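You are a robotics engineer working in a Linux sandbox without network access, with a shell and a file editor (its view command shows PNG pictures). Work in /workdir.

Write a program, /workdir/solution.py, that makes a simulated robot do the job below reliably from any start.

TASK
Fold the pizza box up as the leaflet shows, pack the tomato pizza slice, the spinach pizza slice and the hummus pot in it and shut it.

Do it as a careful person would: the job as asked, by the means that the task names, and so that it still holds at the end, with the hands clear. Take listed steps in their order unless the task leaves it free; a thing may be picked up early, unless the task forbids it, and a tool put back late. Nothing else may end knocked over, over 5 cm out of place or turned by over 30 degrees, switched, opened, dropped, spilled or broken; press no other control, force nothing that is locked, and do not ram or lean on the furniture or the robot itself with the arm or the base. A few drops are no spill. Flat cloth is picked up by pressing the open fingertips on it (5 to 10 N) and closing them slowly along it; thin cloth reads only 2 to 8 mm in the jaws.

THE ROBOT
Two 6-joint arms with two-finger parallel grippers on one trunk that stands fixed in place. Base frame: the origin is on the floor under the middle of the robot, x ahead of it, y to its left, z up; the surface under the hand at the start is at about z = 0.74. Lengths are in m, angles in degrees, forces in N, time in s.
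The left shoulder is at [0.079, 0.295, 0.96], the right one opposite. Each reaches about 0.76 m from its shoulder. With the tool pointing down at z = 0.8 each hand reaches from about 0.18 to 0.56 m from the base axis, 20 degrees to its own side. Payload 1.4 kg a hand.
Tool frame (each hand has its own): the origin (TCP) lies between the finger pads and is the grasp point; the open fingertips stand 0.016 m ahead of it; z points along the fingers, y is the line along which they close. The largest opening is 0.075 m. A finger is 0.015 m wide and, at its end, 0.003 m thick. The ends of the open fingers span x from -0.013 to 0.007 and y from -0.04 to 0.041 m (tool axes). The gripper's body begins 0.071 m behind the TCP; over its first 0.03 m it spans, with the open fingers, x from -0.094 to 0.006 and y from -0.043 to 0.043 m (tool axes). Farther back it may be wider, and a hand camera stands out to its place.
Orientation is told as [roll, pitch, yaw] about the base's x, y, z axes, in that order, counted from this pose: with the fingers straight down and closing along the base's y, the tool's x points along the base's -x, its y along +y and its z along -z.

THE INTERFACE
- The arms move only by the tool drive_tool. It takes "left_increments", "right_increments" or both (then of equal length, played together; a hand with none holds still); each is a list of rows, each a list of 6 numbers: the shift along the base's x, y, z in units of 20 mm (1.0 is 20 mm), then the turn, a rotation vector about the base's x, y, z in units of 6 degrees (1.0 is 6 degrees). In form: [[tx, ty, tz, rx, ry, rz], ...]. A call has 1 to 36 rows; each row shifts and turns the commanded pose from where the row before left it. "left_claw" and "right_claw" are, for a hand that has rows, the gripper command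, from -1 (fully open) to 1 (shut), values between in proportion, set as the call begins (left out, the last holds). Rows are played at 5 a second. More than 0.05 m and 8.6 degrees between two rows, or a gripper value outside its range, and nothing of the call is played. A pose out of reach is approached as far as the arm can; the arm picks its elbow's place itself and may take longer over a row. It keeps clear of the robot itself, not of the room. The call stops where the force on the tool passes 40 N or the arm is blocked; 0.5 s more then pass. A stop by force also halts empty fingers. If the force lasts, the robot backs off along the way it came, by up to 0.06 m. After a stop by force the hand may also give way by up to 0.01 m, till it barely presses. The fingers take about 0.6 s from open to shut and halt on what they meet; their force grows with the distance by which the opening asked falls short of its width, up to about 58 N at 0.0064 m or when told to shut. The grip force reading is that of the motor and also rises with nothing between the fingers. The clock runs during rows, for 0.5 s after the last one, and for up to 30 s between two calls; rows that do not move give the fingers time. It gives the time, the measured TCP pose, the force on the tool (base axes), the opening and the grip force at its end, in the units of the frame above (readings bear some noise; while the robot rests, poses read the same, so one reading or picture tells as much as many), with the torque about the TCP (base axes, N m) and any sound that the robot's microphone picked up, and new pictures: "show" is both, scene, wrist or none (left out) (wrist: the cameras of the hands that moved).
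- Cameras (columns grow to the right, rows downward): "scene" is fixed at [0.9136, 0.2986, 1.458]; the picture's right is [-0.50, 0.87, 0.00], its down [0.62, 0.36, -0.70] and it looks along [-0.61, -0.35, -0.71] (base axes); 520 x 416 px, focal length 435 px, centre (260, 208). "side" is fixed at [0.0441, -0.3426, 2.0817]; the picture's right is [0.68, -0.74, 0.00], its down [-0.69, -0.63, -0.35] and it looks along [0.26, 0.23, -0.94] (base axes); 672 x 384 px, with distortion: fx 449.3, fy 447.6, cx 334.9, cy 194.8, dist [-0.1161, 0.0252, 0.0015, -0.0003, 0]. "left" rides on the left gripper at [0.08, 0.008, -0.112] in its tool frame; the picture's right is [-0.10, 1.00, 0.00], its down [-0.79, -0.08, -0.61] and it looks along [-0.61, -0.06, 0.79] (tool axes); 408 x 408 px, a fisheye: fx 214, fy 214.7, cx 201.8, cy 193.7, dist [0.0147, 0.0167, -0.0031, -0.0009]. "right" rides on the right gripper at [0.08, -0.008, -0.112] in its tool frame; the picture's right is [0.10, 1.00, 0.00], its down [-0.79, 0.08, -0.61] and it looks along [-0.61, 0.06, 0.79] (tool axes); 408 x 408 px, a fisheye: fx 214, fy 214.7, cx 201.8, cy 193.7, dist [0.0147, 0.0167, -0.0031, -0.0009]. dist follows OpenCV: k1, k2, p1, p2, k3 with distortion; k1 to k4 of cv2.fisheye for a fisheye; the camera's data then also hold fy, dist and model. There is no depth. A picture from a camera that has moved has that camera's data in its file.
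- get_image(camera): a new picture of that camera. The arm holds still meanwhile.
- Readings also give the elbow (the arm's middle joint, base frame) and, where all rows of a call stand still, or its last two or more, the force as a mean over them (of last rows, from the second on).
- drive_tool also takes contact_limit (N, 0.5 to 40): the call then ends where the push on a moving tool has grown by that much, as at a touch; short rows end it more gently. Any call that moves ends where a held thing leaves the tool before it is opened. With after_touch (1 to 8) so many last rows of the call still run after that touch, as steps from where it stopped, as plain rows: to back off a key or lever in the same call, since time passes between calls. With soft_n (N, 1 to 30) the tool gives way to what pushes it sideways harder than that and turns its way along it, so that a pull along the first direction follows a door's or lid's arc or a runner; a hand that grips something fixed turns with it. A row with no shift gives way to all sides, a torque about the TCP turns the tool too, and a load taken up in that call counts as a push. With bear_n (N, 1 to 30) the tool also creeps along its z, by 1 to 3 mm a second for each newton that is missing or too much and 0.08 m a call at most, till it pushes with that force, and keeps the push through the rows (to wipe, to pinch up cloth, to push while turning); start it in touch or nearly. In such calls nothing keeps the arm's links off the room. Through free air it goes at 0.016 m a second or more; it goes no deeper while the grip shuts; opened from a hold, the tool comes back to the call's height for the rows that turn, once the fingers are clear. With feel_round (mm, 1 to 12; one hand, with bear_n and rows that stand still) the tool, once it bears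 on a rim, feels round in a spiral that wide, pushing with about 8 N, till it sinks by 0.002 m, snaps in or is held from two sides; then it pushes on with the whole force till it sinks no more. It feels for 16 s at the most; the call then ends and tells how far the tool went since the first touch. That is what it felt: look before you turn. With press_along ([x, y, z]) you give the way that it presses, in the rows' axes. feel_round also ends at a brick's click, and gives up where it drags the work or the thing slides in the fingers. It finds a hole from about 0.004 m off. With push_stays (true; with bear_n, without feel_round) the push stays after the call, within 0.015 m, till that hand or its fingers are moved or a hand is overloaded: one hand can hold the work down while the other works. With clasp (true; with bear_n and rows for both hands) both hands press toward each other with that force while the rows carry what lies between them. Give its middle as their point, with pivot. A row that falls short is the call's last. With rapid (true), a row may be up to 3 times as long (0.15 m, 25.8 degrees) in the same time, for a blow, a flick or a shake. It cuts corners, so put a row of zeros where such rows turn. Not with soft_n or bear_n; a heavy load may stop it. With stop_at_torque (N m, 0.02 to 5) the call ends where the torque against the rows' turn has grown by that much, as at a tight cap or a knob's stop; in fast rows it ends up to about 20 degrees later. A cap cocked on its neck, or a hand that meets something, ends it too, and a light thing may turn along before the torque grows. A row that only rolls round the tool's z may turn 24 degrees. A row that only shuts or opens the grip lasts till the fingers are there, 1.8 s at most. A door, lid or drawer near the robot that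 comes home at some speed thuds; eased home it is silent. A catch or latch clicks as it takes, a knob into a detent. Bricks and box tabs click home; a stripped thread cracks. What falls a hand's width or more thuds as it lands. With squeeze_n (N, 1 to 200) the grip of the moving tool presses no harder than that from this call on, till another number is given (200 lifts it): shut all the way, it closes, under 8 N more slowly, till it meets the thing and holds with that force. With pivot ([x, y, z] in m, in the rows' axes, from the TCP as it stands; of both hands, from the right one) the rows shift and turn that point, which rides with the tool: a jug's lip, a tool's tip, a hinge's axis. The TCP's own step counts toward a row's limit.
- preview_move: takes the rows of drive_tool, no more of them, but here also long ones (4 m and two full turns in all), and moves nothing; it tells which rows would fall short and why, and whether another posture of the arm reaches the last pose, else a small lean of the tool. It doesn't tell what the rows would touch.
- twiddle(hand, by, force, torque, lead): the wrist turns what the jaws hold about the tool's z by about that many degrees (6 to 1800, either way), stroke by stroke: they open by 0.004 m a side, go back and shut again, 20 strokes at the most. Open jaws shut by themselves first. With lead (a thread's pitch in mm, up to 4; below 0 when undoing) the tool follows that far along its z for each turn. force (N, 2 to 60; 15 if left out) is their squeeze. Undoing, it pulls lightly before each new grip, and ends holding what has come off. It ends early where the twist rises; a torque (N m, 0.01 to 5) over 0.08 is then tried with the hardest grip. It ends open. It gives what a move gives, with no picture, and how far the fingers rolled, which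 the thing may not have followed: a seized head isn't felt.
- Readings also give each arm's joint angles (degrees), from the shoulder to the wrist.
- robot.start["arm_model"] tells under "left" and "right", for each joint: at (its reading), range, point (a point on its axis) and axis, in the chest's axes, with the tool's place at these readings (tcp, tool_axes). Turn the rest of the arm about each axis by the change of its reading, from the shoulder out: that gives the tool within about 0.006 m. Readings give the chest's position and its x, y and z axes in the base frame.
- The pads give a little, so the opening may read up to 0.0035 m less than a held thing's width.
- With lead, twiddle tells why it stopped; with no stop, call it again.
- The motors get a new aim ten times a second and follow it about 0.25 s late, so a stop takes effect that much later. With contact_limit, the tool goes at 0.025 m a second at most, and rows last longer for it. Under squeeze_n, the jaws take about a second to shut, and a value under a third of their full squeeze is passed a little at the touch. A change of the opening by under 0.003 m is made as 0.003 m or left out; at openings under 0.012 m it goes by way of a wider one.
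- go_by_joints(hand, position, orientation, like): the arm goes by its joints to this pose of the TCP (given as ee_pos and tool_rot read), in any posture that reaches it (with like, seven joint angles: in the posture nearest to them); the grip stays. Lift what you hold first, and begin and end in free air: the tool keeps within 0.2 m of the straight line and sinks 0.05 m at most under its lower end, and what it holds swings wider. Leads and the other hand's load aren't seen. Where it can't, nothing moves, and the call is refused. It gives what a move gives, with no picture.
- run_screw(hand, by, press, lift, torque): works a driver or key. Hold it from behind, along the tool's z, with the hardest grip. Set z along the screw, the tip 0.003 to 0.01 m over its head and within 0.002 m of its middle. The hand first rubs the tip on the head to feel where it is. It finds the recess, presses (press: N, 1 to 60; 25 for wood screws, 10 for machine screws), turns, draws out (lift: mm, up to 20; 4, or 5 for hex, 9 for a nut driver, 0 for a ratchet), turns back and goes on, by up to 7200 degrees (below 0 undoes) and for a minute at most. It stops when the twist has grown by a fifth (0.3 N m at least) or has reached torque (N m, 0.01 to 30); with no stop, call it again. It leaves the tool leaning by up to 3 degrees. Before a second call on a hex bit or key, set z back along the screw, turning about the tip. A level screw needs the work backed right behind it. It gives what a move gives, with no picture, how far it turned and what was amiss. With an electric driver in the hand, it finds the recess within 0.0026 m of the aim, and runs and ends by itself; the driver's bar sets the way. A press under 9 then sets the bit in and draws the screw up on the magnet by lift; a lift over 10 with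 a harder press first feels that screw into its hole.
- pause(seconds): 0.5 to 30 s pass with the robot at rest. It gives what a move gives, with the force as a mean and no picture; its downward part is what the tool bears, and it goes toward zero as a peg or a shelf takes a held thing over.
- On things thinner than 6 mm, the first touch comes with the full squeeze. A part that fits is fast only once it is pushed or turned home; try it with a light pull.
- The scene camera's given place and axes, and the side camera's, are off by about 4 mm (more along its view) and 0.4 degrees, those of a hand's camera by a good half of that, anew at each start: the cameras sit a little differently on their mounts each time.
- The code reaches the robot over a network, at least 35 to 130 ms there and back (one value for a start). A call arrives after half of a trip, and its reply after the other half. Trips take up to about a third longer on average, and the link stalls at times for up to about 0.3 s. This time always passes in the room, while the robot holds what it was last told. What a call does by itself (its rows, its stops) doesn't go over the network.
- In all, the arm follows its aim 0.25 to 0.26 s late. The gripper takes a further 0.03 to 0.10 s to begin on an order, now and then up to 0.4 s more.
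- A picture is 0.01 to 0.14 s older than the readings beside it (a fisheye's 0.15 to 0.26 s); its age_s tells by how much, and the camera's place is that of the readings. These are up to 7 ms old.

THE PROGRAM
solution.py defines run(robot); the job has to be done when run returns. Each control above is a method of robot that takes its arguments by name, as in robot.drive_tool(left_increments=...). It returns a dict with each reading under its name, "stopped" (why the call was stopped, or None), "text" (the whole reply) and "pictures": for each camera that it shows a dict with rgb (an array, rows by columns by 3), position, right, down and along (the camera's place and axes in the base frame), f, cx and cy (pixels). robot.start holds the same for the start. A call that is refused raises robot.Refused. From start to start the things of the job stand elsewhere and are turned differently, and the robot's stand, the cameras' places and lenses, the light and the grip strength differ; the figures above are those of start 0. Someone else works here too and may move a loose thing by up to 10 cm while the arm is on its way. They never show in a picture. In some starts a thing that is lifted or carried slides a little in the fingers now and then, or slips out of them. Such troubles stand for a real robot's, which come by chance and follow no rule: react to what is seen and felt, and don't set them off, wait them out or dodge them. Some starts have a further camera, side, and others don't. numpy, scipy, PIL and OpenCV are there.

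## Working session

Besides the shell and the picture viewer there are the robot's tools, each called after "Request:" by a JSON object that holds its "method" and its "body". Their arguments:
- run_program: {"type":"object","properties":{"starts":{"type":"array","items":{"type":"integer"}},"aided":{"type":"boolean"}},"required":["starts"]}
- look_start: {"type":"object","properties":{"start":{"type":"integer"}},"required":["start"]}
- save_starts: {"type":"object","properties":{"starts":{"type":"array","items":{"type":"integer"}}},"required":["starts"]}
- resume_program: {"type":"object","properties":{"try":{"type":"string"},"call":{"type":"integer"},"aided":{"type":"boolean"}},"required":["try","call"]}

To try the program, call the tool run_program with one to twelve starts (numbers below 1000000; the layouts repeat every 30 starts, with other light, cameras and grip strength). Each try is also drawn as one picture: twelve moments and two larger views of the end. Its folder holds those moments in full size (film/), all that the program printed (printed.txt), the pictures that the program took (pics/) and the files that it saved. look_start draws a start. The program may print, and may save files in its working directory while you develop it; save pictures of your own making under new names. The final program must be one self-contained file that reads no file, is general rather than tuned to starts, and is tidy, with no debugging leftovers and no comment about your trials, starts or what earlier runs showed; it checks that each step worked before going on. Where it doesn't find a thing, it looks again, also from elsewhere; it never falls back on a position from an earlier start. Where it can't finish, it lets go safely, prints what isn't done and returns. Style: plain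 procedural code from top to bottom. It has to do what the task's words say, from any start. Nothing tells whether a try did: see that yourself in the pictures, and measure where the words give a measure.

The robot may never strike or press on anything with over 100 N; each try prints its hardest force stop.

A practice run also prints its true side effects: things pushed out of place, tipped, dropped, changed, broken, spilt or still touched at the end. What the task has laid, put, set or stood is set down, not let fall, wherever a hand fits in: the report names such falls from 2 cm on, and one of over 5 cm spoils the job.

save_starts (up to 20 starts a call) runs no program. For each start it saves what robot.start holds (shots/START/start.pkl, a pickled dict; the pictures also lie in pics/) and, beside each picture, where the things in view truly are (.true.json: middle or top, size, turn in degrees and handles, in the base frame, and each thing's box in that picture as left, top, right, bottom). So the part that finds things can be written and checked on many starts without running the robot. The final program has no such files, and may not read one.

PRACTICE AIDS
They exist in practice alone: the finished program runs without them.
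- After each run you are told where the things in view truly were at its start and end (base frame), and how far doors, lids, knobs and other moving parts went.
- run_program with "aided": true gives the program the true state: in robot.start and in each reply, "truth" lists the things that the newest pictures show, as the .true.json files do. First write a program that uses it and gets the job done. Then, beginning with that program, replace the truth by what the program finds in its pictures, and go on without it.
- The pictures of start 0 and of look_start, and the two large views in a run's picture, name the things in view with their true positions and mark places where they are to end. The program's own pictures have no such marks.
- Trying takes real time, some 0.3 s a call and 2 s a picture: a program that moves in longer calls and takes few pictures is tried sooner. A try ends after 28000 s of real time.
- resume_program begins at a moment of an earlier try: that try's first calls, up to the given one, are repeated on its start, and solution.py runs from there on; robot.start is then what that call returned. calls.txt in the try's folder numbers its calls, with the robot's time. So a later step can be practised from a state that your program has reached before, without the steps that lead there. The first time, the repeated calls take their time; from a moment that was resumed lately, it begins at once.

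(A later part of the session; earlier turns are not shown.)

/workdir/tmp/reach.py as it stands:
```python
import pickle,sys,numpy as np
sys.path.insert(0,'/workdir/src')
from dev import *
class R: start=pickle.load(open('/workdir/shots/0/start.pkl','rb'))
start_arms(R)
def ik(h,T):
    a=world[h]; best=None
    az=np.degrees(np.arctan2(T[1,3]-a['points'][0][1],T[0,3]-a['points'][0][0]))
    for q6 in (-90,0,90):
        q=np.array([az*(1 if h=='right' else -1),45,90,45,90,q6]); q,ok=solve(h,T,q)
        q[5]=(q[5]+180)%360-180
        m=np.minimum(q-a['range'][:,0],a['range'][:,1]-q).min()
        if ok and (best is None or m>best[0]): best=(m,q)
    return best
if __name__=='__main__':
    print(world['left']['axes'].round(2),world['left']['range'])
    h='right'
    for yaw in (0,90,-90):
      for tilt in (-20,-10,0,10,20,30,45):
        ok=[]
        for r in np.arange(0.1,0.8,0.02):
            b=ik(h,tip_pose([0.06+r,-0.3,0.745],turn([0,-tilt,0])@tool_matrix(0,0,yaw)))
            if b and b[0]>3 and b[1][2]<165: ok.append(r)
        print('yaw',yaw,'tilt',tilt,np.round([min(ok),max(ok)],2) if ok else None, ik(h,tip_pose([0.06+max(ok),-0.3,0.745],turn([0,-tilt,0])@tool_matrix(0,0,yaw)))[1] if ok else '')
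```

```bash
cd /workdir; cat old/src1/dev.py old/src1/c_arm.py; cat solution.py; cat tmp/q.sh tmp/p.sh tmp/lay.py tmp/trk.py; ls runs | tail -5; ls runs/$(ls runs | tail -1)
```

```text
from a_geom import *
from b_track import *
from c_arm import *
import pickle, copy, os
np.set_printoptions(suppress=True,linewidth=200,precision=2)
TRUE={'pizza box right side':'near side','pizza box left side':'far side','pizza box right front ear':'near front ear','pizza box left front ear':'far front ear','pizza box right back ear':'near back ear','pizza box left back ear':'far back ear','pizza box front wall':'front','pizza box wall top':'top','pizza box inner wall':'inner','pizza box back wall':'back','pizza box lid':'lid','pizza box lid flap':'flap','pizza box right lid wing':'near wing','pizza box left lid wing':'far wing'}
def take_truth(reply):
    for t in reply.get('truth',[]):
        if t['name'] in TRUE: world['true angles'][TRUE[t['name']]]=t['now']
        if t['name']=='pizza box': world['true box']=t
def short(a): return {"".join(w[0] for w in k.split()) if " " in k else k:round(float(v)) for k,v in a.items() if abs(v)>0.9}
LOG=[]
def dev_start(robot,state=None,call=None):
    world['base']=0
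    if state:
        w=pickle.load(open(state,'rb')); world.update(w); world.update(robot=robot,reply=robot.start); world['base']=(call or w['call'])
        for h in HANDS: world[h]['push']=np.r_[world[h]['push'],0,0,0][:6]
        return
    start_arms(robot); world['true angles']={}; take_truth(robot.start); b=world['true box']
    world['box']=pose([*b['centre'][:2],0.74],turn([0,0,b['yaw']-180])); world['angles']={}
    for h in HANDS: look(h,first=True)
def save(name):
    world['call']=world['base']+world['robot']._n-1
    pickle.dump({k:v for k,v in world.items() if k not in('robot',)},open(name+'.pkl','wb')); print('saved',name,'at call',world['call'])
def make_view(hand,picture,spread):
    arm=world[hand]; T,J=forward(hand,true_joints(hand))
    mount=inverse(read_pose(world['reply'],hand))@camera_pose(picture)
    A=J*np.r_[[np.pi/180]*3,[1]*3][:,None]
    light,free=prepare(picture)
    return dict(picture=picture,pose=T@mount,mount=mount,centre=T[:3,3],light=light,free=free,covariance=A@np.diag((spread*np.array([.3,.5,.5,.8,.8,.8]))**2)@A.T+np.diag([1e-3]*3+[.1]*3)**2)
def look(hand,first=False,tag=''):
    if not first: world['reply']=dict(world['reply'],**world['robot'].get_image(camera=hand))
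    reply=world['reply']; take_truth(reply)
    v=make_view(hand,reply['pictures'][hand],3 if first else 1)
    b=world['true box']; B=pose([*b['centre'][:2],0.74],turn([0,0,b['yaw']-180]))
    ang=dict(world['true angles'])
    before=true_pose(hand)
    LOG.append(dict(hand=hand,reply=reply,view={k:copy.copy(x) for k,x in v.items() if k not in('light','free')},box=B,angles=dict(ang),tag=tag))
    B2,a2,sd=fit_box([v],B,ang,[.0005,.0005,.0002,.1,.1,.3],{},reaches=(25,16,10,6,4,3,3) if first else (10,6,4,3,3))
    T=v['pose']@inverse(v['mount']); q=true_joints(hand)
    if len(v['matched'])>40: world[hand]['offset']=world[hand]['offset']+solve(hand,T,q)[0]-q
    world['box']=B2; world['angles']=ang
    LOG[-1].update(pose=v['pose'],box2=B2)
    Tb=inverse(B2)@true_pose(hand); o=reply[hand+'_opening']
    print('look',tag,hand,len(v['matched']),'/',v['expected'],'corr',(pose_error(true_pose(hand),before)[:3]*1000).round(1),'tips',(apply(Tb,[[0,-o/2,TIP],[0,o/2,TIP]])*1000).round(1).tolist(),short(ang),b['centre'],b['yaw'],b['tilt'],'F',reply[hand+'_force'],'g',reply[hand+'_grasp_force'])
def dump(): pickle.dump(LOG,open('log.pkl','wb'))
def mm(*a): return np.array(a,float)/1000
def inbox(point,rpy,finger=0,opening=0): return world['box']@tip_pose(np.array(point)/1000,tool_matrix(*rpy),finger,opening)
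def RM(yaw,*turns):
    R=tool_matrix(0,0,yaw)
    for t in turns: R=turn(t)@R
    return R
def at(point,R,finger=0,opening=0): return world['box']@tip_pose(np.array(point)/1000,R,finger,opening/1000)
def peek(hand,tag=''):
    if world.get('wide'): take_truth(world['robot'].get_image(camera='scene'))
    world['reply']=dict(world['reply'],**world['robot'].get_image(camera=hand)); r=world['reply']; take_truth(r); b=world['true box']
    print(tag,short(world['true angles']),b['centre'][:2],b['yaw'],b['tilt'] or '',rd(hand))

def tp(point,R,local=(0,0,16)): return world['box']@pose(np.array(point)/1000-R@(np.array(local)/1000),R)
def err(h,G): print('   err',(world['box'][:3,:3].T@pose_error(G,true_pose(h))[:3]*1000).round(1))
def where(h,local=(0,0,16)): return (apply(inverse(world['box'])@true_pose(h),np.array(local)/1000)*1000).round(1)

def cosd(a): return np.cos(np.radians(a))
def sind(a): return np.sin(np.radians(a))
def rd(h): r=world['reply']; return f"w {r[h+'_opening']*1000:.1f} g {r[h+'_grasp_force']} F {r[h+'_force']}"

import builtins
def quiet():
    """send prints to a file of their own, so the run's reply stays short"""
    f=open('out.txt','w'); old=builtins.print
    def p(*a,**k): k['file']=f; old(*a,**k); f.flush()
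    import c_arm,dev,sys
    for m in list(sys.modules.values()):
        if getattr(m,'__file__',None) and '/workdir/src' in m.__file__: m.print=p
    return p

def preview(paths):
    call={}; n=max(len(p) for p in paths.values())
    for h,p in paths.items():
        last=world[h]['command']; rows=[]
        for T in p+p[-1:]*(n-len(p)):
            e=pose_error(T,last); rows.append(np.r_[e[:3]/0.02,np.degrees(e[3:])/6].round(5).tolist()); last=T
        call[h+'_increments']=rows
    return world['robot'].preview_move(**call)

SEEN={}
def short(a):
    out={}
    for k,v in a.items():
        if abs(v-SEEN.get(k,0))>0.9: SEEN[k]=v; out["".join(w[0] for w in k.split()) if " " in k else k]=round(float(v))
    return out
from a_geom import *


# ---------------------------------------------------------------- the arms

HANDS = ("left", "right")
JOINTS = [0, 1, 3, 4, 5, 6]
STIFFNESS = np.array([80.0, 80, 80, 10, 10, 10])      # N m per radian
FLEX = np.array([0.03, 0.035, 0.065, 0.065, 0.1, 0])     # the share of a joint's give that its reading misses
MOST_LEAD, MOST_GAP = 12.0, 0.11
TIP = 0.016                                            # the fingertips stand this far ahead of the TCP
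WIDEST = 0.075

world = {}                                             # the robot, its last reply and all that is known of the scene


def start_arms(robot):
    reply = robot.start
    world.update(robot=robot, reply=reply)
    for hand in HANDS:
        model = reply["arm_model"][hand]
        chest = pose(reply["chest position"], np.array(reply["chest axes"]).T)
        u, _, vt = np.linalg.svd(chest[:3, :3] @ np.array(model["tool_axes"]).T)
        world[hand] = {
            "points": apply(chest, np.array(model["point"])[JOINTS]),
            "axes": np.array([unit(chest[:3, :3] @ model["axis"][k]) for k in JOINTS]),
            "at": np.array(model["at"])[JOINTS], "range": np.array(model["range"])[JOINTS],
            "tool": pose(apply(chest, model["tcp"]), u @ vt),
            "command": read_pose(reply, hand),
            "offset": np.zeros(6),                     # true joint angles less those read
            "usual offset": np.zeros(6),
            "lag": np.array([[0.33, 1.05, 0.45, 0.55, 0.75, 0.45], [-0.37, -1.15, -0.9, -0.47, -0.8, -0.6]]),
            "push": np.zeros(6),
        }


def forward(hand, joints):
    """The tool's pose at these joint angles, and its Jacobian."""
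    arm = world[hand]
    T, points, axes = np.eye(4), [], []
    for point, axis, angle in zip(arm["points"], arm["axes"], joints - arm["at"]):
        points.append(apply(T, point))
        axes.append(T[:3, :3] @ axis)
        R = cv2.Rodrigues(axis * np.radians(angle))[0]
        T = T @ pose(point - R @ point, R)
    T = T @ arm["tool"]
    return T, np.hstack([np.cross(axes, T[:3, 3] - points), axes]).T


def pose_error(goal, T):
    return np.r_[goal[:3, 3] - T[:3, 3], cv2.Rodrigues(goal[:3, :3] @ T[:3, :3].T)[0].ravel()]


def solve(hand, goal, joints):
    """Joint angles for a tool pose, from a guess near by, and whether they meet it."""
    for _ in range(25):
        T, J = forward(hand, joints)
        error = pose_error(goal, T)
        if np.abs(error).max() < 2e-5:
            return joints, True
        step = np.degrees(np.linalg.solve(J.T @ J + 1e-6 * np.eye(6), J.T @ error))
        joints = joints + step / max(1.0, np.abs(step).max() / 25)
    return joints, False


def read_joints(hand):
    reply = world["reply"]
    return solve(hand, read_pose(reply, hand), np.array(reply[hand + "_joint angles"])[JOINTS])[0]


def give(hand, joints, push):
    """How far each joint's command has to lead for the tool to push with this force and torque."""
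    J = forward(hand, joints)[1]
    lead = J.T @ push / STIFFNESS
    return np.degrees(lead) / max(1.0, np.degrees(np.abs(lead).max()) / MOST_LEAD, np.linalg.norm(J[:3] @ lead) / MOST_GAP)


def true_joints(hand):
    joints = read_joints(hand) + world[hand]["offset"]
    return joints - FLEX * give(hand, joints, world[hand]["push"])


def true_pose(hand):
    return forward(hand, true_joints(hand))[0]


def tip_pose(point, matrix, finger=0, opening=0.0):
    """The tool's pose that has the fingertips (or one of them: -1 or 1 along the tool's y) at a point."""
    return pose(np.asarray(point, float) - matrix @ [0, finger * opening / 2, TIP], matrix)


def between(a, b, step, turn_step=4.0):
    """Poses from after a up to b, evenly spaced."""
    shift, spin = b[:3, 3] - a[:3, 3], turn_vector(b[:3, :3] @ a[:3, :3].T)
    count = int(max(1, np.ceil(np.linalg.norm(shift) / step), np.ceil(np.linalg.norm(spin) / turn_step)))
    return [pose(a[:3, 3] + shift * k / count, turn(spin * k / count) @ a[:3, :3]) for k in range(1, count + 1)]


def command_rows(hand, path, pushes):
    """Commands that make the soft, rubbing joints follow a path of true poses and push with the given forces."""
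    arm = world[hand]
    joints = [true_joints(hand)]
    for goal in path:
        joints.append(solve(hand, goal, joints[-1])[0])
    joints = np.array(joints)
    loads = [(1 + FLEX) * give(hand, q, push) for q, push in zip(joints, [arm["push"]] + pushes)]
    steps = np.diff(joints, axis=0)
    middle, half = arm["lag"].mean(0), (arm["lag"][0] - arm["lag"][1]) / 2
    commands, lead = [], np.zeros(6)
    for k, step in enumerate(steps):
        ahead = steps[k:k + 3].sum(0) if k + 1 < len(steps) else steps[max(0, k - 2):].sum(0)
        lead = np.where(np.abs(ahead) > 0.06, np.sign(ahead), lead * 0.7)
        if k == 0:
            commands.append(joints[0] + middle + half * lead * 0.8 + loads[0])
        commands.append(joints[k + 1] + middle + half * lead + loads[k + 1])
    return [forward(hand, q - arm["offset"])[0] for q in commands], joints


def play(commands, claws=None, **options):
    """Send lists of commanded poses, one for each hand that moves. Gives whether all was played as asked."""
    rows = {}
    for hand, poses in commands.items():
        rows[hand], last = [], world[hand]["command"]
        for goal in poses:
            for T in between(last, goal, 0.045, 8.0):
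                error = pose_error(T, last)
                rows[hand].append(np.r_[error[:3] / 0.02, np.degrees(error[3:]) / 6].round(5).tolist())
                last = T
        world[hand]["command"] = last
    count = max(len(r) for r in rows.values())
    for first in range(0, count, 36):
        call = dict(options)
        if first + 36 < count:
            call.pop("show", None)
        for hand, r in rows.items():
            call[hand + "_increments"] = (r + [[0.0] * 6] * (count - len(r)))[first:first + 36]
            if claws and hand in claws:
                call[hand + "_claw"] = float(1 - 2 * claws[hand] / WIDEST)
        reply = world["reply"] = world["robot"].drive_tool(**call)
        if reply["stopped"] or "out of reach" in reply["text"]:
            print("stopped:", reply["stopped"], [l for l in reply["text"].split("\n") if "reach" in l])
            if world.get("strict") and reply["stopped"]: raise SystemExit
            for hand in HANDS if reply["stopped"] else rows:
                world[hand].update(command=read_pose(reply, hand), push=np.zeros(6))
            return False
    return True


def follow(hand, path, push=None, push_at=(0, 0, TIP), opening=None, rest=1, learn=False, ramp=4, **options):
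    """Take the tool along true poses, one a row, while its push on the work goes over to the given force."""
    arm = world[hand]
    forces = np.broadcast_to(np.zeros(3) if push is None else np.asarray(push, float), (len(path), 3))
    pushes = []
    for k, (T, force) in enumerate(zip(path, forces)):
        share = min(1, (k + 1) / min(len(path), ramp))
        pushes.append(arm["push"] * (1 - share) + share * np.r_[force, np.cross(T[:3, :3] @ push_at, force)])
    commands, joints = command_rows(hand, path, list(pushes))
    arm["push"] = pushes[-1]
    done = play({hand: commands + commands[-1:] * rest}, None if opening is None else {hand: opening}, **options)
    if done and learn and len(joints) > 3:
        reached = read_joints(hand)
        lag = solve(hand, arm["command"], reached)[0] - reached
        last = joints[-1] - joints[-4]
        for j in np.where((np.abs(last) > 0.4) & (np.abs(last) < 5))[0]:
            way = int(last[j] < 0)
            arm["lag"][way, j] += 0.3 * np.clip(lag[j] - arm["lag"][way, j], -0.5, 0.5)
    return done


def eased(path):
    """The same path, with its last stretch taken more and more slowly."""
    if len(path) < 2:
        return path
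    last = between(path[-2], path[-1], 1.0, 360)[-1]
    shift, spin = last[:3, 3] - path[-2][:3, 3], turn_vector(last[:3, :3] @ path[-2][:3, :3].T)
    return path[:-1] + [pose(last[:3, 3] - shift * f, turn(-spin * f) @ last[:3, :3]) for f in (0.45, 0.15, 0.0)]


def move(hand, *goals, step=0.02, turn_step=5.0, **options):
    path, last = [], true_pose(hand)
    for goal in goals:
        path += between(last, goal, step, turn_step)
        last = goal
    return follow(hand, eased(path), learn=options.get("push") is None, **options)


def settle(hand, goal, within=0.0012, tries=4):
    """Nudge the tool till it is at its goal; a joint that has hardly any way to go is left where it is."""
    arm = world[hand]
    weight = np.array([1000, 1000, 700, 60, 60, 40.0])
    middle, half = arm["lag"].mean(0), (arm["lag"][0] - arm["lag"][1]) / 2
    for _ in range(tries):
        joints = read_joints(hand)
        T, J = forward(hand, joints + arm["offset"])
        error = pose_error(goal, T) * weight
        if np.linalg.norm(error[:3]) < within * 1000 and np.linalg.norm(error[3:]) < 1.5:
            break
        used = np.ones(6, bool)
        for _ in range(6):
            step = np.zeros(6)
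            step[used] = np.degrees(np.linalg.lstsq(J[:, used] * weight[:, None], error, rcond=0.002)[0])
            size = np.where(used, np.abs(step), np.inf)
            if size.min() > 0.2 or used.sum() == 2:
                break
            used[size.argmin()] = False
        aims = [joints + middle + f * step + g * half * np.sign(step) for f, g in ((0, 0.6), (0.6, 0.9), (1, 0.95))]
        play({hand: [forward(hand, q)[0] for q in aims]})
import sys; sys.path.insert(0,'/workdir/src')
from d_fold import *
print=quiet()
def run(robot):
    dev_start(robot,'/workdir/runs/062_start28/raised.pkl'); world['strict']=True; world['wide']=True
    lower_lid(); tuck(); tuck2()
    dump()
#!/bin/bash
/workdir/tmp/p.sh 900 300 | grep -v '^look  ' | sed -E -e 's/ w [07][0-9.]* g.*//' -e 's/ +/ /g' | tail -n ${1:-30} | cut -c1-${2:-200}
#!/bin/bash
# print the newest run's output, compactly
d=$(ls -d /workdir/runs/* | tail -1); sed -e 's/np.float64//g' -e "s/'//g" -e 's/, 0.741\]/]/' $d/out.txt | head -${1:-200} | cut -c1-${2:-220}
import json,glob,numpy as np
def truth(s):
    d={}
    for f in sorted(glob.glob(f'/workdir/shots/{s}/pics/*.true.json')):
        j=json.load(open(f))
        for t in (j if isinstance(j,list) else j['things']):
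            if t['name']=='leaflet' and t['centre'][1]>0.3: continue
            d.setdefault(t['name'],t)
    return d
if __name__=='__main__':
  for s in range(30):
    d=truth(s); b=d['pizza box']; g=lambda n:(d[n]['centre'][:2],int(d[n]['yaw'])) if n in d else None
    print(s,b['centre'][:2],int((b['yaw'])%360-180),'leaf',g('leaflet'),'T',g('tomato pizza slice'),'S',g('spinach pizza slice'),'H',g('hummus pot')[0] if g('hummus pot') else None,'rack',g('drying block'))
import pickle,glob,sys,time
sys.path.insert(0,'/workdir/src')
from b_track import *
np.set_printoptions(suppress=True,linewidth=200,precision=1)
def entries(runs):
    for r in runs:
        for f in glob.glob(f'/workdir/runs/{r:03d}_*/log.pkl'):
            for k,e in enumerate(pickle.load(open(f,'rb'))): yield r,k,e
def draw(v,box,ang,sc=2):
    im=cv2.resize(v['picture']['rgb'][...,::-1],None,fx=sc,fy=sc,interpolation=cv2.INTER_CUBIC)
    found,due=edge_support([v],box,ang); idx,_,px,n,w,bare=visible_edges(v,placed_panels(box,ang),EDGES)
    for i,p,b in zip(idx,px,bare):
        if due[i]==0: continue
        ok=found[i]>0.5*due[i]
        cv2.circle(im,tuple(((p+.5)*sc*4-2).astype(int)),4,((0,200,0) if b else (255,120,0)) if ok else (0,0,255),-1,cv2.LINE_AA,2)
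    return im
if __name__=='__main__':
    ims=[]
    L=[(r,k,e) for r,k,e in entries(range(25,66)) if (r,e['tag']) in ((37,'swept'),(38,'ear'),(40,'scooped'),(40,'prebent'),(43,'rolled'),(56,'swept'),(62,'raised')) or (r==65 and e['hand']=='left')]
    for i in (3,7,8,11,13,14):
        r,k,e=L[i]; t=time.time()
        v=make_view(e['view']['picture'],e['view']['pose'],e['view']['centre'],e['view']['covariance'])
        ang={n:e['angles'].get(n,0) for n in HINGES}
        b,a,sd=fit_box([v],e['box'],ang,[.0005,.0005,.0002,.1,.1,.3],{n:.3 for n in HINGES},(10,6,4,3,2)); t=time.time()-t
        f,d=edge_support([v],b,a); print(r,k,e['tag'],f.sum().round(),d.sum().round(),round(t,2),sd[20:]*[1e3,1e3,1e3,1,1,1])
        ims.append(draw(v,b,a)[:540,20:796])
    cv2.imwrite('/workdir/tmp/a.png',np.vstack([np.hstack(ims[i:i+2]) for i in (0,2,4)]))
061_start28
062_start28
063_start28
064_start28
065_start28
calls.txt
film
film.png
log.pkl
lowered.pkl
out.txt
pics
printed.txt
ready.pkl
solution.py
tucked.pkl
```

View /workdir/runs/065_start28/film.png

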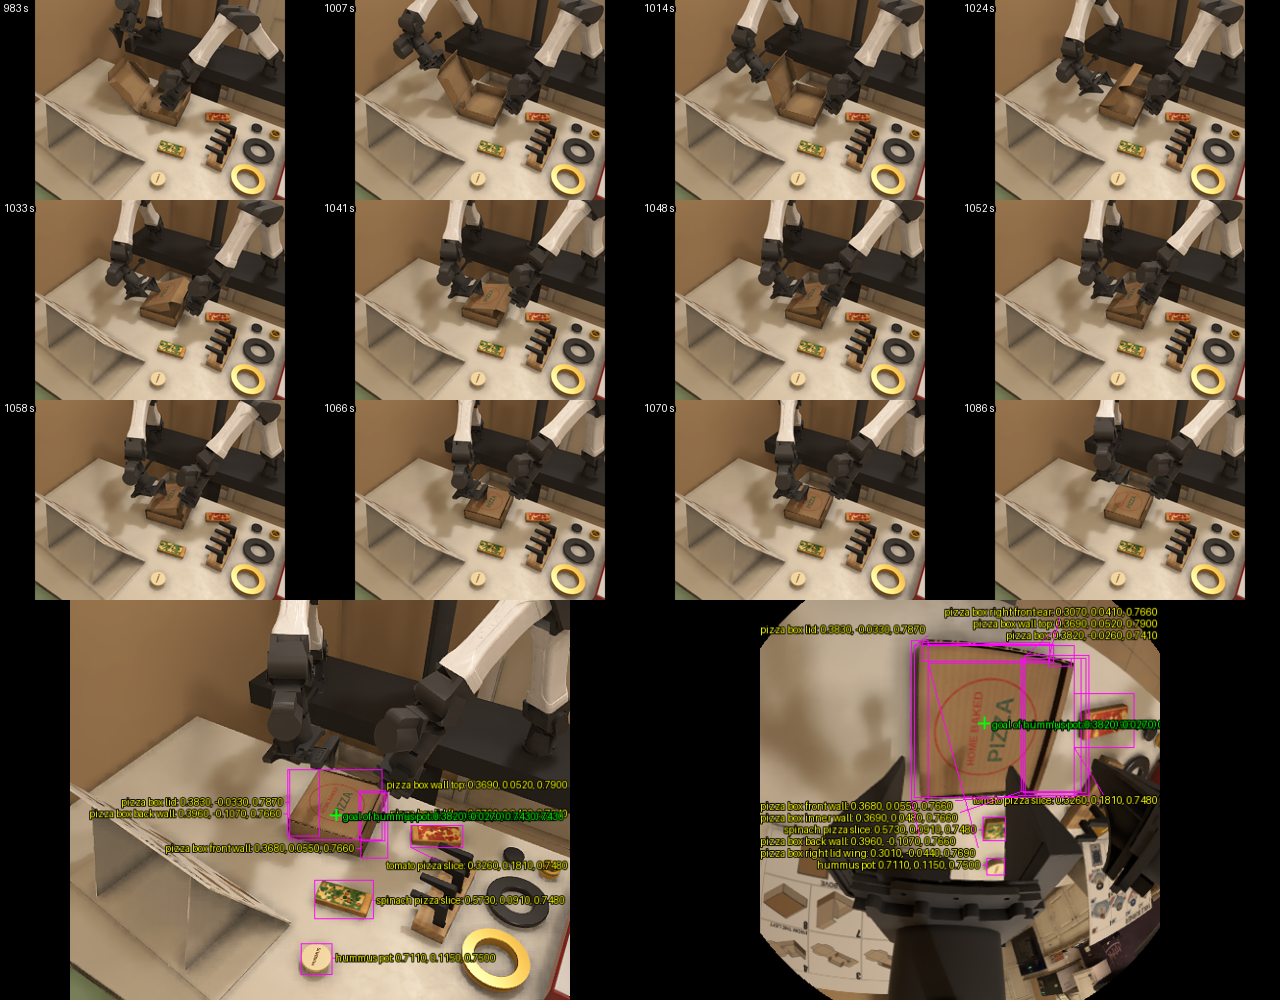

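```bash
cd /workdir; python3 tmp/lay.py; tail -5 runs/065_start28/calls.txt | cut -c1-200; cat runs/065_start28/out.txt | cut -c1-220 | tail -60; cat tmp/coll.py
```

```text
0 [0.342, -0.09] -11 leaf None T ([0.26, 0.268], 170) S ([0.411, 0.136], -100) H [0.58, 0.241] rack ([0.425, 0.308], -90)
1 [0.458, -0.256] -16 leaf None T ([0.575, 0.103], 177) S ([0.463, 0.088], 120) H [0.353, 0.138] rack None
2 [0.433, -0.16] 18 leaf None T ([0.351, 0.131], -61) S ([0.591, 0.051], -79) H [0.64, -0.034] rack None
3 [0.407, -0.19] -5 leaf None T ([0.272, 0.158], 161) S ([0.474, 0.101], -12) H [0.616, 0.213] rack None
4 [0.491, -0.015] 22 leaf None T ([0.382, 0.283], -16) S ([0.521, 0.248], -113) H [0.633, 0.173] rack None
5 [0.397, -0.103] 21 leaf None T ([0.259, 0.2], 24) S ([0.404, 0.176], 72) H [0.589, 0.119] rack ([0.425, 0.308], -90)
6 [0.467, -0.195] -17 leaf None T ([0.413, 0.104], 150) S ([0.582, 0.051], -97) H [0.722, 0.125] rack None
7 [0.459, -0.171] -20 leaf None T ([0.36, 0.145], -29) S ([0.687, 0.049], 29) H [0.591, 0.056] rack None
8 [0.424, -0.109] 20 leaf None T ([0.349, 0.16], -122) S ([0.502, 0.089], -116) H [0.645, 0.088] rack None
9 [0.452, -0.178] -11 leaf None T ([0.363, 0.098], 111) S ([0.496, 0.054], -104) H [0.601, 0.039] rack ([0.525, 0.158], -90)
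10 [0.498, -0.061] 5 leaf None T ([0.418, 0.335], -42) S ([0.636, 0.198], 4) H [0.441, 0.215] rack None
11 [0.367, -0.184] 9 leaf None T ([0.42, 0.155], -94) S ([0.541, 0.013], 45) H [0.601, 0.128] rack None
12 [0.511, -0.16] -21 leaf None T ([0.342, 0.173], 49) S ([0.495, 0.155], -18) H [0.624, 0.238] rack None
13 [0.488, -0.26] 9 leaf None T ([0.54, 0.026], 126) S ([0.686, -0.092], -175) H [0.653, 0.013] rack None
14 [0.429, -0.143] -39 leaf None T ([0.331, 0.203], 167) S ([0.458, 0.129], -101) H [0.589, 0.051] rack ([0.475, 0.258], -90)
15 [0.363, -0.054] 15 leaf None T ([0.342, 0.187], -78) S ([0.25, 0.279], -95) H [0.462, 0.172] rack None
16 [0.474, -0.191] -8 leaf None T ([0.316, 0.094], 41) S ([0.451, 0.049], -80) H [0.309, 0.248] rack ([0.475, 0.258], -90)
17 [0.4, -0.163] 9 leaf None T ([0.333, 0.171], 178) S ([0.435, 0.13], -134) H [0.595, 0.078] rack None
18 [0.464, -0.076] -11 leaf None T ([0.352, 0.223], 156) S ([0.751, 0.155], -111) H [0.64, 0.117] rack ([0.525, 0.258], -90)
19 [0.503, -0.166] 0 leaf None T ([0.398, 0.042], 162) S ([0.504, 0.083], -33) H [0.64, 0.05] rack None
20 [0.453, -0.101] 7 leaf None T ([0.373, 0.178], -4) S ([0.525, 0.131], -103) H [0.601, 0.21] rack None
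21 [0.339, -0.117] -14 leaf None T ([0.302, 0.148], -65) S ([0.447, 0.133], 21) H [0.57, 0.214] rack None
22 [0.411, 0.02] -7 leaf None T ([0.315, 0.29], -130) S ([0.534, 0.253], -93) H [0.688, 0.189] rack None
23 [0.428, -0.204] -24 leaf None T ([0.379, 0.079], -173) S ([0.566, 0.077], 176) H [0.717, 0.188] rack None
24 [0.509, -0.148] -27 leaf None T ([0.4, 0.105], 125) S ([0.59, 0.11], -100) H [0.741, 0.125] rack ([0.575, 0.208], -90)
25 [0.476, -0.189] -1 leaf None T ([0.337, 0.105], 10) S ([0.475, 0.074], -115) H [0.62, 0.035] rack None
26 [0.434, -0.175] -24 leaf None T ([0.307, 0.162], 53) S ([0.509, 0.075], -88) H [0.605, 0.158] rack None
27 [0.471, -0.19] -4 leaf None T ([0.321, 0.158], -88) S ([0.345, 0.068], -112) H [0.519, 0.144] rack ([0.475, 0.258], -90)
28 [0.387, -0.124] 4 leaf None T ([0.326, 0.181], -153) S ([0.573, 0.091], 11) H [0.711, 0.115] rack None
29 [0.452, -0.122] -24 leaf None T ([0.383, 0.239], -170) S ([0.574, 0.12], 164) H [0.374, 0.123] rack None
809 1075.0 s get_image
810 1075.1 s get_image
811 1085.7 s pause
812 1085.8 s get_image
813 1085.9 s get_image
look  left 85 / 106 corr [ 4.  -1.  -0.1] tips [[2.6, 111.2, 51.7], [2.6, 111.2, 51.7]] {'ns': 89, 'nfe': 90, 'front': 89, 'top': 91, 'nbe': 85, 'back': 40, 'inner': 88, 'fs': 89, 'fbe': 85, 'ffe': 90, 'fw': 98, 'lid': 3
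holding [-1.4 87.4 34.7] {'back': 39} [0.381, -0.047] -172.0  w 0.0 g 43.2 F [0.4, 0.5, 1.6]
look  right 99 / 127 corr [ 1.4 -1.5 -3.7] tips [[1.9, -274.3, 202.3], [1.9, -274.3, 202.3]] {} [0.381, -0.047, 0.741] -172.0 0 F [-9.4, 2.7, -2.7] g 43.3
[-214.  131.   33.    0.    0.    0.] [   0.8 -213.   131. ] [   0.8 -214.7  129.9] {'back': 45} [0.383, -0.053] -172.0  w 0.0 g 43.1 F [-0.7, -0.9, -3.0]
[-166.  164.   38.    0.    0.    0.] [  -0.5 -164.9  162.9] [  -0.5 -166.5  161.7] {'nbe': 87, 'back': 59, 'lid': 5} [0.383, -0.052] -172.0  w 0.0 g 43.3 F [8.4, -2.7, 0.0]
[-122.  181.   40.    0.    0.    0.] [   0.7 -121.9  178.9] [   0.7 -123.5  177.7] {'nbe': 88, 'back': 72, 'lid': 7} [0.383, -0.052] -172.0 1 w 0.0 g 43.0 F [8.5, -1.8, -0.5]
[-115.  116.   42.    0.    1.   -0.] [  -1.6 -115.8  114.5] [  -1.6 -117.3  113.1] {'back': 70, 'fbe': 88} [0.384, -0.052] -172.0  w 0.0 g 43.0 F [-1.1, -0.7, 3.2]
[-111.  117.   45.   75.    1.    0.] [   0.5 -111.2  118. ] [   0.6 -165.8   63.7] {'back': 72} [0.384, -0.051] -171.0 1 w 74.8 g 0.0 F [-8.1, 2.2, 1.4]
[-66. 119.  46.  75.   2.  -1.] [ -1.  -65.6 116.1] [  -1.1 -119.4   61. ] {'nbe': 90, 'back': 90, 'fbe': 90, 'lid': 15} [0.385, -0.052] -172.0 1 w 74.8 g 0.0 F [7.8, -3.0, -2.3]
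[-48. 112.  46.  75.   2.  -1.] [ -0.2 -50.3 108.8] [  -0.2 -104.2   53.7] {'lid': 29} [0.385, -0.052] -172.0 5 w 74.8 g 0.1 F [2.2, -5.0, 2.8]
[-33. 101.  44.  75.   1.  -2.] [ -0.3 -39.4  93.9] [ -0.4 -96.1  41.7] {'lid': 45} [0.384, -0.047] -172.0 2 w 74.8 g 0.0 F [1.9, -3.8, 2.1]
[-24.  91.  42.  75.   1.  -2.] [  0.2 -31.   85.3] [  0.4 -89.7  35.4] {'lid': 56} [0.384, -0.045] -172.0  w 74.8 g 0.0 F [-0.3, -3.3, 3.9]
saved lowered at call 754
rear L [-2.5 88.  34. ] [-0.  -0.8 -0. ] R [  1.3 -22.2  89.4] [  1.5 -79.3  37.8] {'lid': 58} [0.384, -0.045] -172.0  w 0.0 g 42.8 F [-0.6, 2.8, 4.1]
left off L [ -0.4 124.4  71.5] [0. 0. 0.] R [ -0.7 -19.   92.5] [ -0.5 -75.   39.6] {'lid': 55} [0.382, -0.041] -172.0  w 0.0 g 42.8 F [-1.1, 0.1, -4.3]
19 L [ -0.2 124.3  71.8] [0. 0. 0.] R [ 0.1 -8.  75.9] [  0.2 -75.4  38.6] {'lid': 72} [0.382, -0.038] -172.0  w 0.0 g 43.1 F [0.4, 0.6, -4.0]
look  left 5 / 9 corr [0. 0. 0.] tips [[-2.6, 117.5, 71.0], [-2.6, 117.5, 71.0]] {} [0.382, -0.038, 0.741] -172.0 0 F [0.4, 0.6, -4.0] g 43.1
saved ready at call 766
[103.  68.  19.   0.   0.] e 6.6 L [ -2.7 107.3  63.7] [0. 0. 0.] R [  0.9 -10.5  76.5] [  1.5 -78.1  39.7] {'lid': 71, 'flap': 50} [0.384, -0.031] -171.0  w 0.0 g 42.6 F [-5.7, 3.6, 1.7]
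[92.  68.  19.   1.5  0. ] e 14.1 L [ -2.8 103.9  60.1] [ 0.  -1.5  0. ] R [  0.8 -10.4  76.8] [  1.5 -78.   39.9] {'flap': 58} [0.384, -0.031] -171.0  w 0.0 g 43.2 F [-6.4, 7.2, -0.3]
[82.  70.  19.   3.   0.3] e -0.2 L [-4.  86.9 64.4] [-0.  -4.4  0. ] R [-0.3 -3.1 84.7] [ -0.2 -68.8  44.6] {'lid': 63, 'flap': 100} [0.382, -0.021] -171.0  w 0.0 g 43.3 F [-6.3, 7.9, -1.3]
[74.  72.  19.   4.5  0.6] e -7.1 L [-3.8 75.4 68.6] [-0.  -5.9  0. ] R [-0.8  0.3 86.9] [ -0.7 -64.7  45.6] {'lid': 60, 'flap': 120} [0.381, -0.016] -171.0  w 0.0 g 42.7 F [-8.1, 12.0, -0.9]
[68.  73.  19.   5.5  0.7] e -1.2 L [-4.2 74.3 68.8] [-0.  -6.2  0. ] R [-0.4 -0.7 87. ] [ -0.4 -65.7  45.8] {'back': 89, 'lid': 61} [0.381, -0.016] -171.0  w 0.0 g 42.9 F [-8.7, 13.4, -0.1]
[68.  73.  19.   5.5  0.7] e -1.3 L [-3.5 74.2 69.5] [-0.  -6.1  0. ] R [-0.4 -0.7 87.1] [ -0.4 -65.7  45.9] {} [0.381, -0.016] -171.0  w 0.0 g 43.1 F [-4.2, 11.4, -1.6]
[69.  64.  15.5  5.5  0.7] e 0.7 L [-3.8 74.1 63. ] [-0.  -5.9  0. ] R [-0.3 -2.3 84.6] [ -0.6 -69.8  47.5] {'back': 85, 'lid': 68, 'flap': 118} [0.381, -0.016] -171.0  w 0.0 g 42.5 F [-0.5, 6.9, 3.5]
[70.  57.  12.5  5.5  0.7] e 3.2 L [-4.1 77.8 54.7] [-0. -6.  0.] R [ 0.  -1.  81.2] [ -0.4 -70.4  47.9] {'lid': 71, 'flap': 114} [0.381, -0.016] -171.0  w 0.0 g 43.2 F [-1.9, 8.1, 4.3]
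[70.  57.   9.   4.   1.5] e 0.9 L [-3.5 77.1 55. ] [-0.  -4.8  0. ] R [ 1.6  1.5 82.2] [  1.4 -69.4  52. ] {} [0.382, -0.017] -170.0  w 0.0 g 43.0 F [-3.0, 8.5, -1.3]
[85. 62.  8.  0.  2.] e 1.4 L [-4.5 90.4 60. ] [0. 0. 0.] R [ 1.8 -0.4 67.2] [  1.4 -73.1  41.9] {'back': 87, 'lid': 84, 'flap': 92} [0.382, -0.023] -170.0  w 0.0 g 43.2 F [4.7, -3.5, -2.3]
saved tucked at call 796
press 5 L [ -0.2 110.2 112.4] [0. 0. 0.] R [ 1.2 -1.6 57.1] [  1.5 -75.8  36.4] {'lid': 92, 'flap': 87} [0.382, -0.025] -170.0  w 0.0 g 42.5 F [0.1, -1.6, -3.4]
press 7 L [  0.3 110.2 112.6] [0. 0. 0.] R [ 1.2 -1.3 53.7] [  1.6 -76.4  36.7] {'back': 88, 'lid': 95, 'flap': 85} [0.382, -0.026] -170.0  w 0.0 g 43.6 F [-0.6, -1.7, -4.3]
press 8 L [  0.6 110.1 112.9] [0. 0. 0.] R [ 1.4 -1.3 53.6] [  1.6 -76.9  39. ] {} [0.382, -0.026] -170.0  w 0.0 g 43.6 F [0.7, -0.9, -3.0]
off L [  0.9 109.9 113.6] [0. 0. 0.] R [ -0.2  -4.  140.6] [ -0.  -79.8 127.2] {} [0.382, -0.026] -170.0  w 0.0 g 43.3 F [0.2, -1.5, -3.4]
later L [  0.9 109.9 113.6] [0. 0. 0.] R [ -0.2  -4.  140.6] [ -0.  -79.8 127.2] {} [0.382, -0.026] -170.0  w 0.0 g 43.3 F [0.2, -1.5, -3.4]
import sys; sys.path.insert(0,'/workdir/tmp')
from reach import *
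from scipy.spatial import cKDTree
def boxpts(x,y,z,n=6):
    g=np.stack(np.meshgrid(*[np.linspace(a,b,max(2,int(abs(b-a)/n)+1)) for a,b in (x,y,z)]),-1).reshape(-1,3); return g
def cyl(a,b,r,n=8):
    a,b=np.array(a,float),np.array(b,float); d=unit(b-a); e=unit(np.cross(d,[.3,.5,.8])); f=np.cross(d,e)
    return np.array([a+(b-a)*t+rr*(e*np.cos(p)+f*np.sin(p)) for t in np.linspace(0,1,int(np.linalg.norm(b-a)/n)+2) for rr in ((r,r/2) if t in(0,1) else (r,)) for p in np.linspace(0,6.28,int(r*6.28/n)+3)])
Z=[16,-4,-33,-55,-70]; XM=[-8,-20,-45,-94,-94]; TH=[3,8,20,28,28]
FIN=np.array([(x,t*(1 if x>-30 else .55),z) for z in np.arange(16,-71,-4.) for x in np.linspace(6.5,np.interp(-z,-np.array(Z),XM),10) for t in (0,np.interp(-z,-np.array(Z),TH))])
BODY=np.vstack([boxpts((-94,6),(-43,43),(-71,-101),8),cyl((-44,0,-101),(-44,0,-200),31),cyl((-14,0,-125),(80,0,-112),5),boxpts((68,92),(-20,20),(-100,-124),8)])
def handpts(w): return np.vstack([FIN+[0,w/2,0],(FIN+[0,w/2,0])*[1,-1,1],BODY])
def cloud(h,T,w,arm=True):
    P=apply(T,handpts(w)/1000)*1000
    if not arm: return P
    r=ik(h,T)
    if r is None: return None
    a=world[h]; M=np.eye(4); pts=[]; ax=[]
    for p,x,ang in zip(a['points'],a['axes'],r[1]-a['at']):
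        pts.append(apply(M,p)*1000); ax.append(M[:3,:3]@x); M=M@about(p,x*ang)
    c=apply(T,mm(-44,0,-166))*1000; d=unit(pts[4]-c)
    return np.vstack([P,cyl(c+d*25,c+d*78,33),cyl(pts[3]-ax[3]*40,pts[3]+ax[3]*40,38),cyl(pts[3],c+d*50,33),cyl(pts[2],pts[3],33,12),cyl(pts[1],pts[2],35,15)])
def gap(A,B): return -1 if A is None or B is None else cKDTree(A).query(B)[0].min().round(0)
def boxcloud(angles,names=None):
    out=[]
    for n,T in panel_poses(angles).items():
        if names and n not in names: continue
        o=PANELS[n][3]; g=boxpts((o[:,0].min()*1000,o[:,0].max()*1000),(o[:,1].min()*1000,o[:,1].max()*1000),(0,2.6),3)
        g=g[inside(o,g[:,:2]/1000*0.9999)]; out.append(apply(world['box']@T,g/1000)*1000)
    return np.vstack(out)
def margin(h,T):
    r=ik(h,T)
    return -99 if r is None else int(min(r[0],170-r[1][2]))
if __name__=='__main__':
    world['box']=pose([0.388,-0.124,0.74],turn([0,0,5]))
    for ln,L,v in (('used',RM(-15,[-33,-10,0]),45),('y0l35',RM(0,[-35,0,0]),50),('y0l40',RM(0,[-40,0,0]),50),('y-20',RM(-20,[-40,-10,0]),50),('y-90',RM(-90,[-35,0,0]),50),('y-90',RM(-90,[-45,0,0]),50)):
        A=cloud('left',tp((0,v,4),L),0)
        for lean,vp in ((15,-25),(25,-35),(35,-35)):
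            R=RM(90,[lean,0,0])
            print(ln,margin('left',tp((0,v,4),L)),lean,vp,[[gap(A,cloud('right',tp((s*u,vp,z),R,(7,-s*37.5,16)),75)) for u,z in((146,80),(146,4),(91,35),(55,12),(100,80))] for s in (1,-1)],[margin('right',tp((u,vp,4),R)) for u in(110,-110)])
```

```bash
cd /workdir; for r in 035 036 037 038 039 040 041 042 043 044 045 046 047 054 055 056 057 060 061 062; do echo "== $r"; grep -v '^import\|^from\|^print=\|^def run\|dump()' runs/${r}_*/solution.py | cut -c1-260; done
```

```text
== 035
    dev_start(robot,'/workdir/runs/033_start28/front.pkl')
    rehold('right')
    move('left',FG(86,110,35,58),opening=0.058); move('left',FG(86,75,35,58)); look('left')
    ways('left',[(86,75,35,58,0,0),(86,61,35,58,0,-1),(72,63,35,58,-2,-2),(58,60,35,58,-3,-3),(48,54,35,58,-3,-6),(46,46,28,56,-3,-8),(48,38,15,50,-3,-9),(53,31,5,44,-2,-10),(59,25,0,36,-1,-11),(65,21,0,28,0,-11),(70,19,0,18,1,-11),(73,18,0,10,1,-11)])
    save('rolled')
    T = true_pose('left')
    follow('left', [T] * 4); follow('left', [T] * 4, opening=0.035, squeeze_n=200); peek('left',"opened")
    move('left', pose([0, 0, 0.07]) @ T); peek('left','up')
== 036
    dev_start(robot,'/workdir/runs/032_start28/top.pkl')
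    move('right',tp((-10,-35,110),RM(0,[17,0,0])))
    hold('right',-10,-35,RM(0,[17,0,0]),press=22)
    front(upto=6)
    ways('left',[(152,58.5,30,0,-2,0),(135,66,30,0,-2.5,-1),(124,62,30,0,-3,-2),(116,54,30,0,-3.5,-3),(108,45,30,0,-3.5,-4),(102,35,30,0,-3,-5),(98,25,30,0,-2,-6),(96,15,30,0,-1,-7)],tol=4)
    ways('left',[(96,15,30,0,-1,-7),(100,35,30,0,-2,-2),(125,60,30,0,-1,0),(160,65,30,0,0,0)],tol=40)
    save('hem')
    ways('left',[(160,65,30,0,0,0),(150,50,30,0,0,0),(125,52,30,0,-1,0),(110,62,30,0,-2,-1),(85,68,30,0,-2,-2),(62,62,30,0,-2,-3),(48,48,30,0,-2,-4),(46,36,30,0,-2,-5),(50,26,30,0,-2,-7)],tol=6)
== 037
    dev_start(robot,'/workdir/runs/028_start28/lifted.pkl')
    ears=lambda a: np.interp(a,[133,142],[0,0.15])
    move('right',tp((-110,-100,110),RM(90,[28,0,0])))
    hold('left',10,50); sweep('right','near side',-35,RM(90,[28,0,0]),49,158,ears)
    unhold('left'); hold('left',-50,50); sweep('right','far side',-35,RM(90,[28,0,0]),49,158,ears); save('sides')
== 038
    dev_start(robot,'/workdir/runs/037_start28/sides.pkl')
    move('right',tp((0,-130,120),RM(90,[28,0,0])))
    unhold('left',70); hold('left',55,172,RM(0,[-42,0,0]),press=16)
    move('right',tp((90,-120,110),RM(90)))
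    ear('right','far','back',start=-10); ear('right','near','back',start=-15)
    ear('right','near','front',start=-25); ear('right','far','front',start=10)
    move('right',tp((-10,-35,110),RM(0,[17,0,0])))
    hold('right',-10,-35,RM(0,[17,0,0]),press=22)
    unhold('left',40); save('prefront')
    front(upto=5)
    ways('left',[(168,39.5,30,0,-2,0),(150,50,30,0,-2.5,0),(128,58,30,0,-3,0),(102,68,30,20,-3,-1),(80,72,33,35,-3.5,-2),(68,70,35,40,-5,-5),(58,62,35,40,-4,-7),(55,52,33,38,-3,-8),(56,44,22,33,-3,-8),(57,36,8,29,-2,-9),(59,27,0,26,-1,-10),(63,20,0,21,0,-10),(
    save('rolled')
    T = true_pose('left')
    follow('left', [T] * 4); follow('left', [T] * 4, opening=0.035, squeeze_n=200); peek('left',"opened")
    move('left', pose([0, 0, 0.07]) @ T); peek('left','up')
== 039
    dev_start(robot,'/workdir/runs/038_start28/rolled.pkl')
    hand='left'; rehold('right')
    def st(tag): peek(hand, f"{tag} {where(hand)} {sounds()}")
    play({hand: [world[hand]["command"]] * 5}, {hand: 0}, squeeze_n=12); st("closed")
    T0=true_pose(hand); B=world['box']
    for f in (8,14,19,24):
        follow(hand,[T0]*4,push=[0,0,-f]); st(f'press {f}'); rehold('right')
    for lean in (4,8,12,16,20):
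        T=about(apply(B,mm(0,83,51)),B[:3,0]*lean)@T0
        follow(hand,[T]*4,push=[0,0,-18]); st(f'lean {lean}'); rehold('right')
        if world['true angles']['top']>84: break
    T = true_pose('left')
    follow('left', [T] * 4); follow('left', [T] * 4, opening=0.035, squeeze_n=200); peek('left',"opened")
    move('left', pose([0, 0, 0.07]) @ T); peek('left','up'); save('front')
== 040
    dev_start(robot,'/workdir/runs/038_start28/prefront.pkl')
    front(upto=5)
    ways('left',[(168,39.5,30,0,-2,0),(152,56,30,0,-2.5,0),(130,70,30,0,-2.5,0),(105,79,30,0,-2.5,-.5),(85,81,30,0,-2.5,-1)],tol=6)
    follow('left',[FG(v,z,30,0) for v,z in((95,84),(110,88),(125,92),(140,96),(150,100))]); look('left',tag='scooped')
    save('scooped')
    prebend()
    save('prebent')
== 041
    dev_start(robot,'/workdir/runs/040_start28/prebent.pkl')
    roll()
    save('rolled')
== 042
    dev_start(robot,'/workdir/runs/040_start28/prebent.pkl')
    roll()
    save('rolled')
== 043
    dev_start(robot,'/workdir/runs/042_start28/rolled.pkl')
    roll()
    save('rolled')
== 044
    dev_start(robot,'/workdir/runs/043_start28/straddled.pkl')
    hand='left'; u=-5
    def st(tag): peek(hand, f"{tag} {where(hand)} {sounds()}")
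    T = tp((u, 76, where(hand)[2]), RM(0))
    for sq in (20,28,36,46,58):
        follow(hand, [T] * 6, opening=0, squeeze_n=sq, push=[0, 0, 0]); print(world['reply']['text'][-200:] if 'lick' in world['reply']['text'] else ''); st(f"closed {sq}")
        if world['reply']['left_opening']<0.0105: break
    follow(hand, [tp((u, 78, where(hand)[2]), RM(0))] * 5, opening=0, squeeze_n=15, push=[0, 0, -10]); st("pressed")
    T = true_pose(hand)
    follow(hand, [T] * 4); follow(hand, [T] * 4, opening=0.035, squeeze_n=200); st("opened")
    move(hand, pose([0, 0, 0.08]) @ T); look(hand, tag="rolled")
    save('rolled')
== 045
    dev_start(robot,'/workdir/runs/044_start28/rolled.pkl')
    hand='left'; u=-5
    def st(tag): print([l for l in world['reply']['text'].split('\n') if not l.startswith(('left','right','chest','t:'))]); peek(hand, f"{tag} {where(hand)} {sounds()}")
    G=lambda z: tp((u,77.5,z),RM(0))
    move(hand,G(66),opening=0,squeeze_n=200); settle(hand,G(58)); st('above')
    move(hand,G(53),step=0.003,push=[0,0,0])
    for f in (5,10,15,20,25):
        follow(hand,[G(52)]*5,push=[0,0,-f]); st(f'press {f}')
    T = true_pose(hand)
    follow(hand, [T] * 4); st('eased')
    move(hand, pose([0, 0, 0.06]) @ T); look(hand, tag="rolled")
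    print([ (t['name'],t) for t in world['reply']['truth'] if 'top' in t['name'] or 'inner' in t['name'] or 'tab' in t['name']])
    save('rolled')
== 046
    dev_start(robot,'/workdir/runs/045_start28/rolled.pkl')
    move('left',tp((-20,200,170),RM(0)))
    unhold('right',110)
    move('right',tp((60,-200,110),RM(90))); save('free')
    stroke('right','far wing',-220,90,40.6,150)
    save('wing1')
== 047
    dev_start(robot,'/workdir/runs/046_start28/free.pkl')
    stroke('right','far wing',-220,90,40.6,150)
    save('wing1')
== 054
    dev_start(robot,'/workdir/runs/048_start28/dragged.pkl')
    L=RM(0,[0,-8,0],[-30,0,0]); R=RM(90,[20,0,0])
    move('right',tp((90,-280,130),R))
    move('left',tp((0,-30,130),L))
    hold('left',0,-138,L,press=20); save('held')
    counter('left',[2,0,-20])
    sweep('right','far wing',-232,R,40.6,172); save('wing1')
    move('right',tp((-60,-240,100),R)); counter('left',[-2,0,-20])
    sweep('right','near wing',-232,R,40.6,172); save('wing2')
    move('right',tp((0,-290,100),RM(0))); counter('left',[0,-2,-20])
    sweep('right','flap',0,RM(0),40.3,100); save('flap')
== 055
    dev_start(robot,'/workdir/runs/048_start28/dragged.pkl'); world['strict']=True
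    L=RM(0,[0,-8,0],[-20,0,0]); R=RM(90,[12,0,0])
    move('left',tp((0,130,170),RM(0)))
    first_lift('right','far wing',-220,90,48,L=40.6)
    first_lift('right','near wing',-220,90,48,L=40.6); save('lifted')
    move('right',tp((90,-240,110),R))
    move('left',tp((0,-30,130),L))
    hold('left',0,-58,L,press=23); save('held')
    counter('left',[2.5,0,-23])
    sweep('right','far wing',-187,R,40.6,172); save('wing1')
    move('right',tp((-60,-240,100),R)); counter('left',[-2.5,0,-23])
    sweep('right','near wing',-187,R,40.6,172); save('wing2')
    move('right',tp((0,-290,100),RM(0))); counter('left',[0,-2,-23])
    sweep('right','flap',0,RM(0),40.3,100); save('flap')
== 056
    dev_start(robot,'/workdir/runs/048_start28/dragged.pkl'); world['strict']=True
    L=RM(0,[0,-8,0],[-20,0,0]); R=RM(90,[12,0,0])
    move('left',tp((0,130,170),RM(0)))
    first_lift('right','far wing',-220,90,42,L=40.6)
    first_lift('right','near wing',-220,90,42,L=40.6); save('lifted')
    move('right',tp((90,-240,110),R))
    move('left',tp((0,-30,130),L))
    hold('left',0,-58,L,press=23); save('held')
    counter('left',[2.5,0,-23])
    sweep('right','far wing',-187,R,40.6,172); save('wing1')
    move('right',tp((-60,-240,100),R)); counter('left',[-2.5,0,-23])
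    sweep('right','near wing',-187,R,40.6,172); save('wing2')
    move('right',tp((0,-290,100),RM(0))); counter('left',[0,-2,-23])
    sweep('right','flap',0,RM(0),40.3,100); save('flap')
== 057
    dev_start(robot,'/workdir/runs/056_start28/flap.pkl'); world['strict']=True
    L=RM(0,[0,-8,0],[-18,0,0])
    unhold('left',70); hold('left',0,30,L,press=15)
    raise_lid(); unhold('left',110); save('raised')
== 060
    dev_start(robot,'/workdir/runs/056_start28/flap.pkl'); world['strict']=True; world['wide']=True
    L=RM(0,[0,-8,0],[-20,0,0])
    unhold('left',70); hold('left',0,10,L,press=20)
    raise_back(); unhold('left',110); save('raised')
== 061
    dev_start(robot,'/workdir/runs/056_start28/flap.pkl'); world['strict']=True; world['wide']=True
    L=RM(0,[0,-8,0],[-24,0,0])
    unhold('left',70); hold('left',0,15,L,press=18)
    raise_lid(); unhold('left',110); save('raised')
== 062
    dev_start(robot,'/workdir/runs/056_start28/flap.pkl'); world['strict']=True; world['wide']=True
    L=RM(0,[0,-8,0],[-27,0,0])
    unhold('left',70); hold('left',0,-10,L,press=18)
    raise_back(); unhold('left',110); save('raised')
    lower_lid()
```

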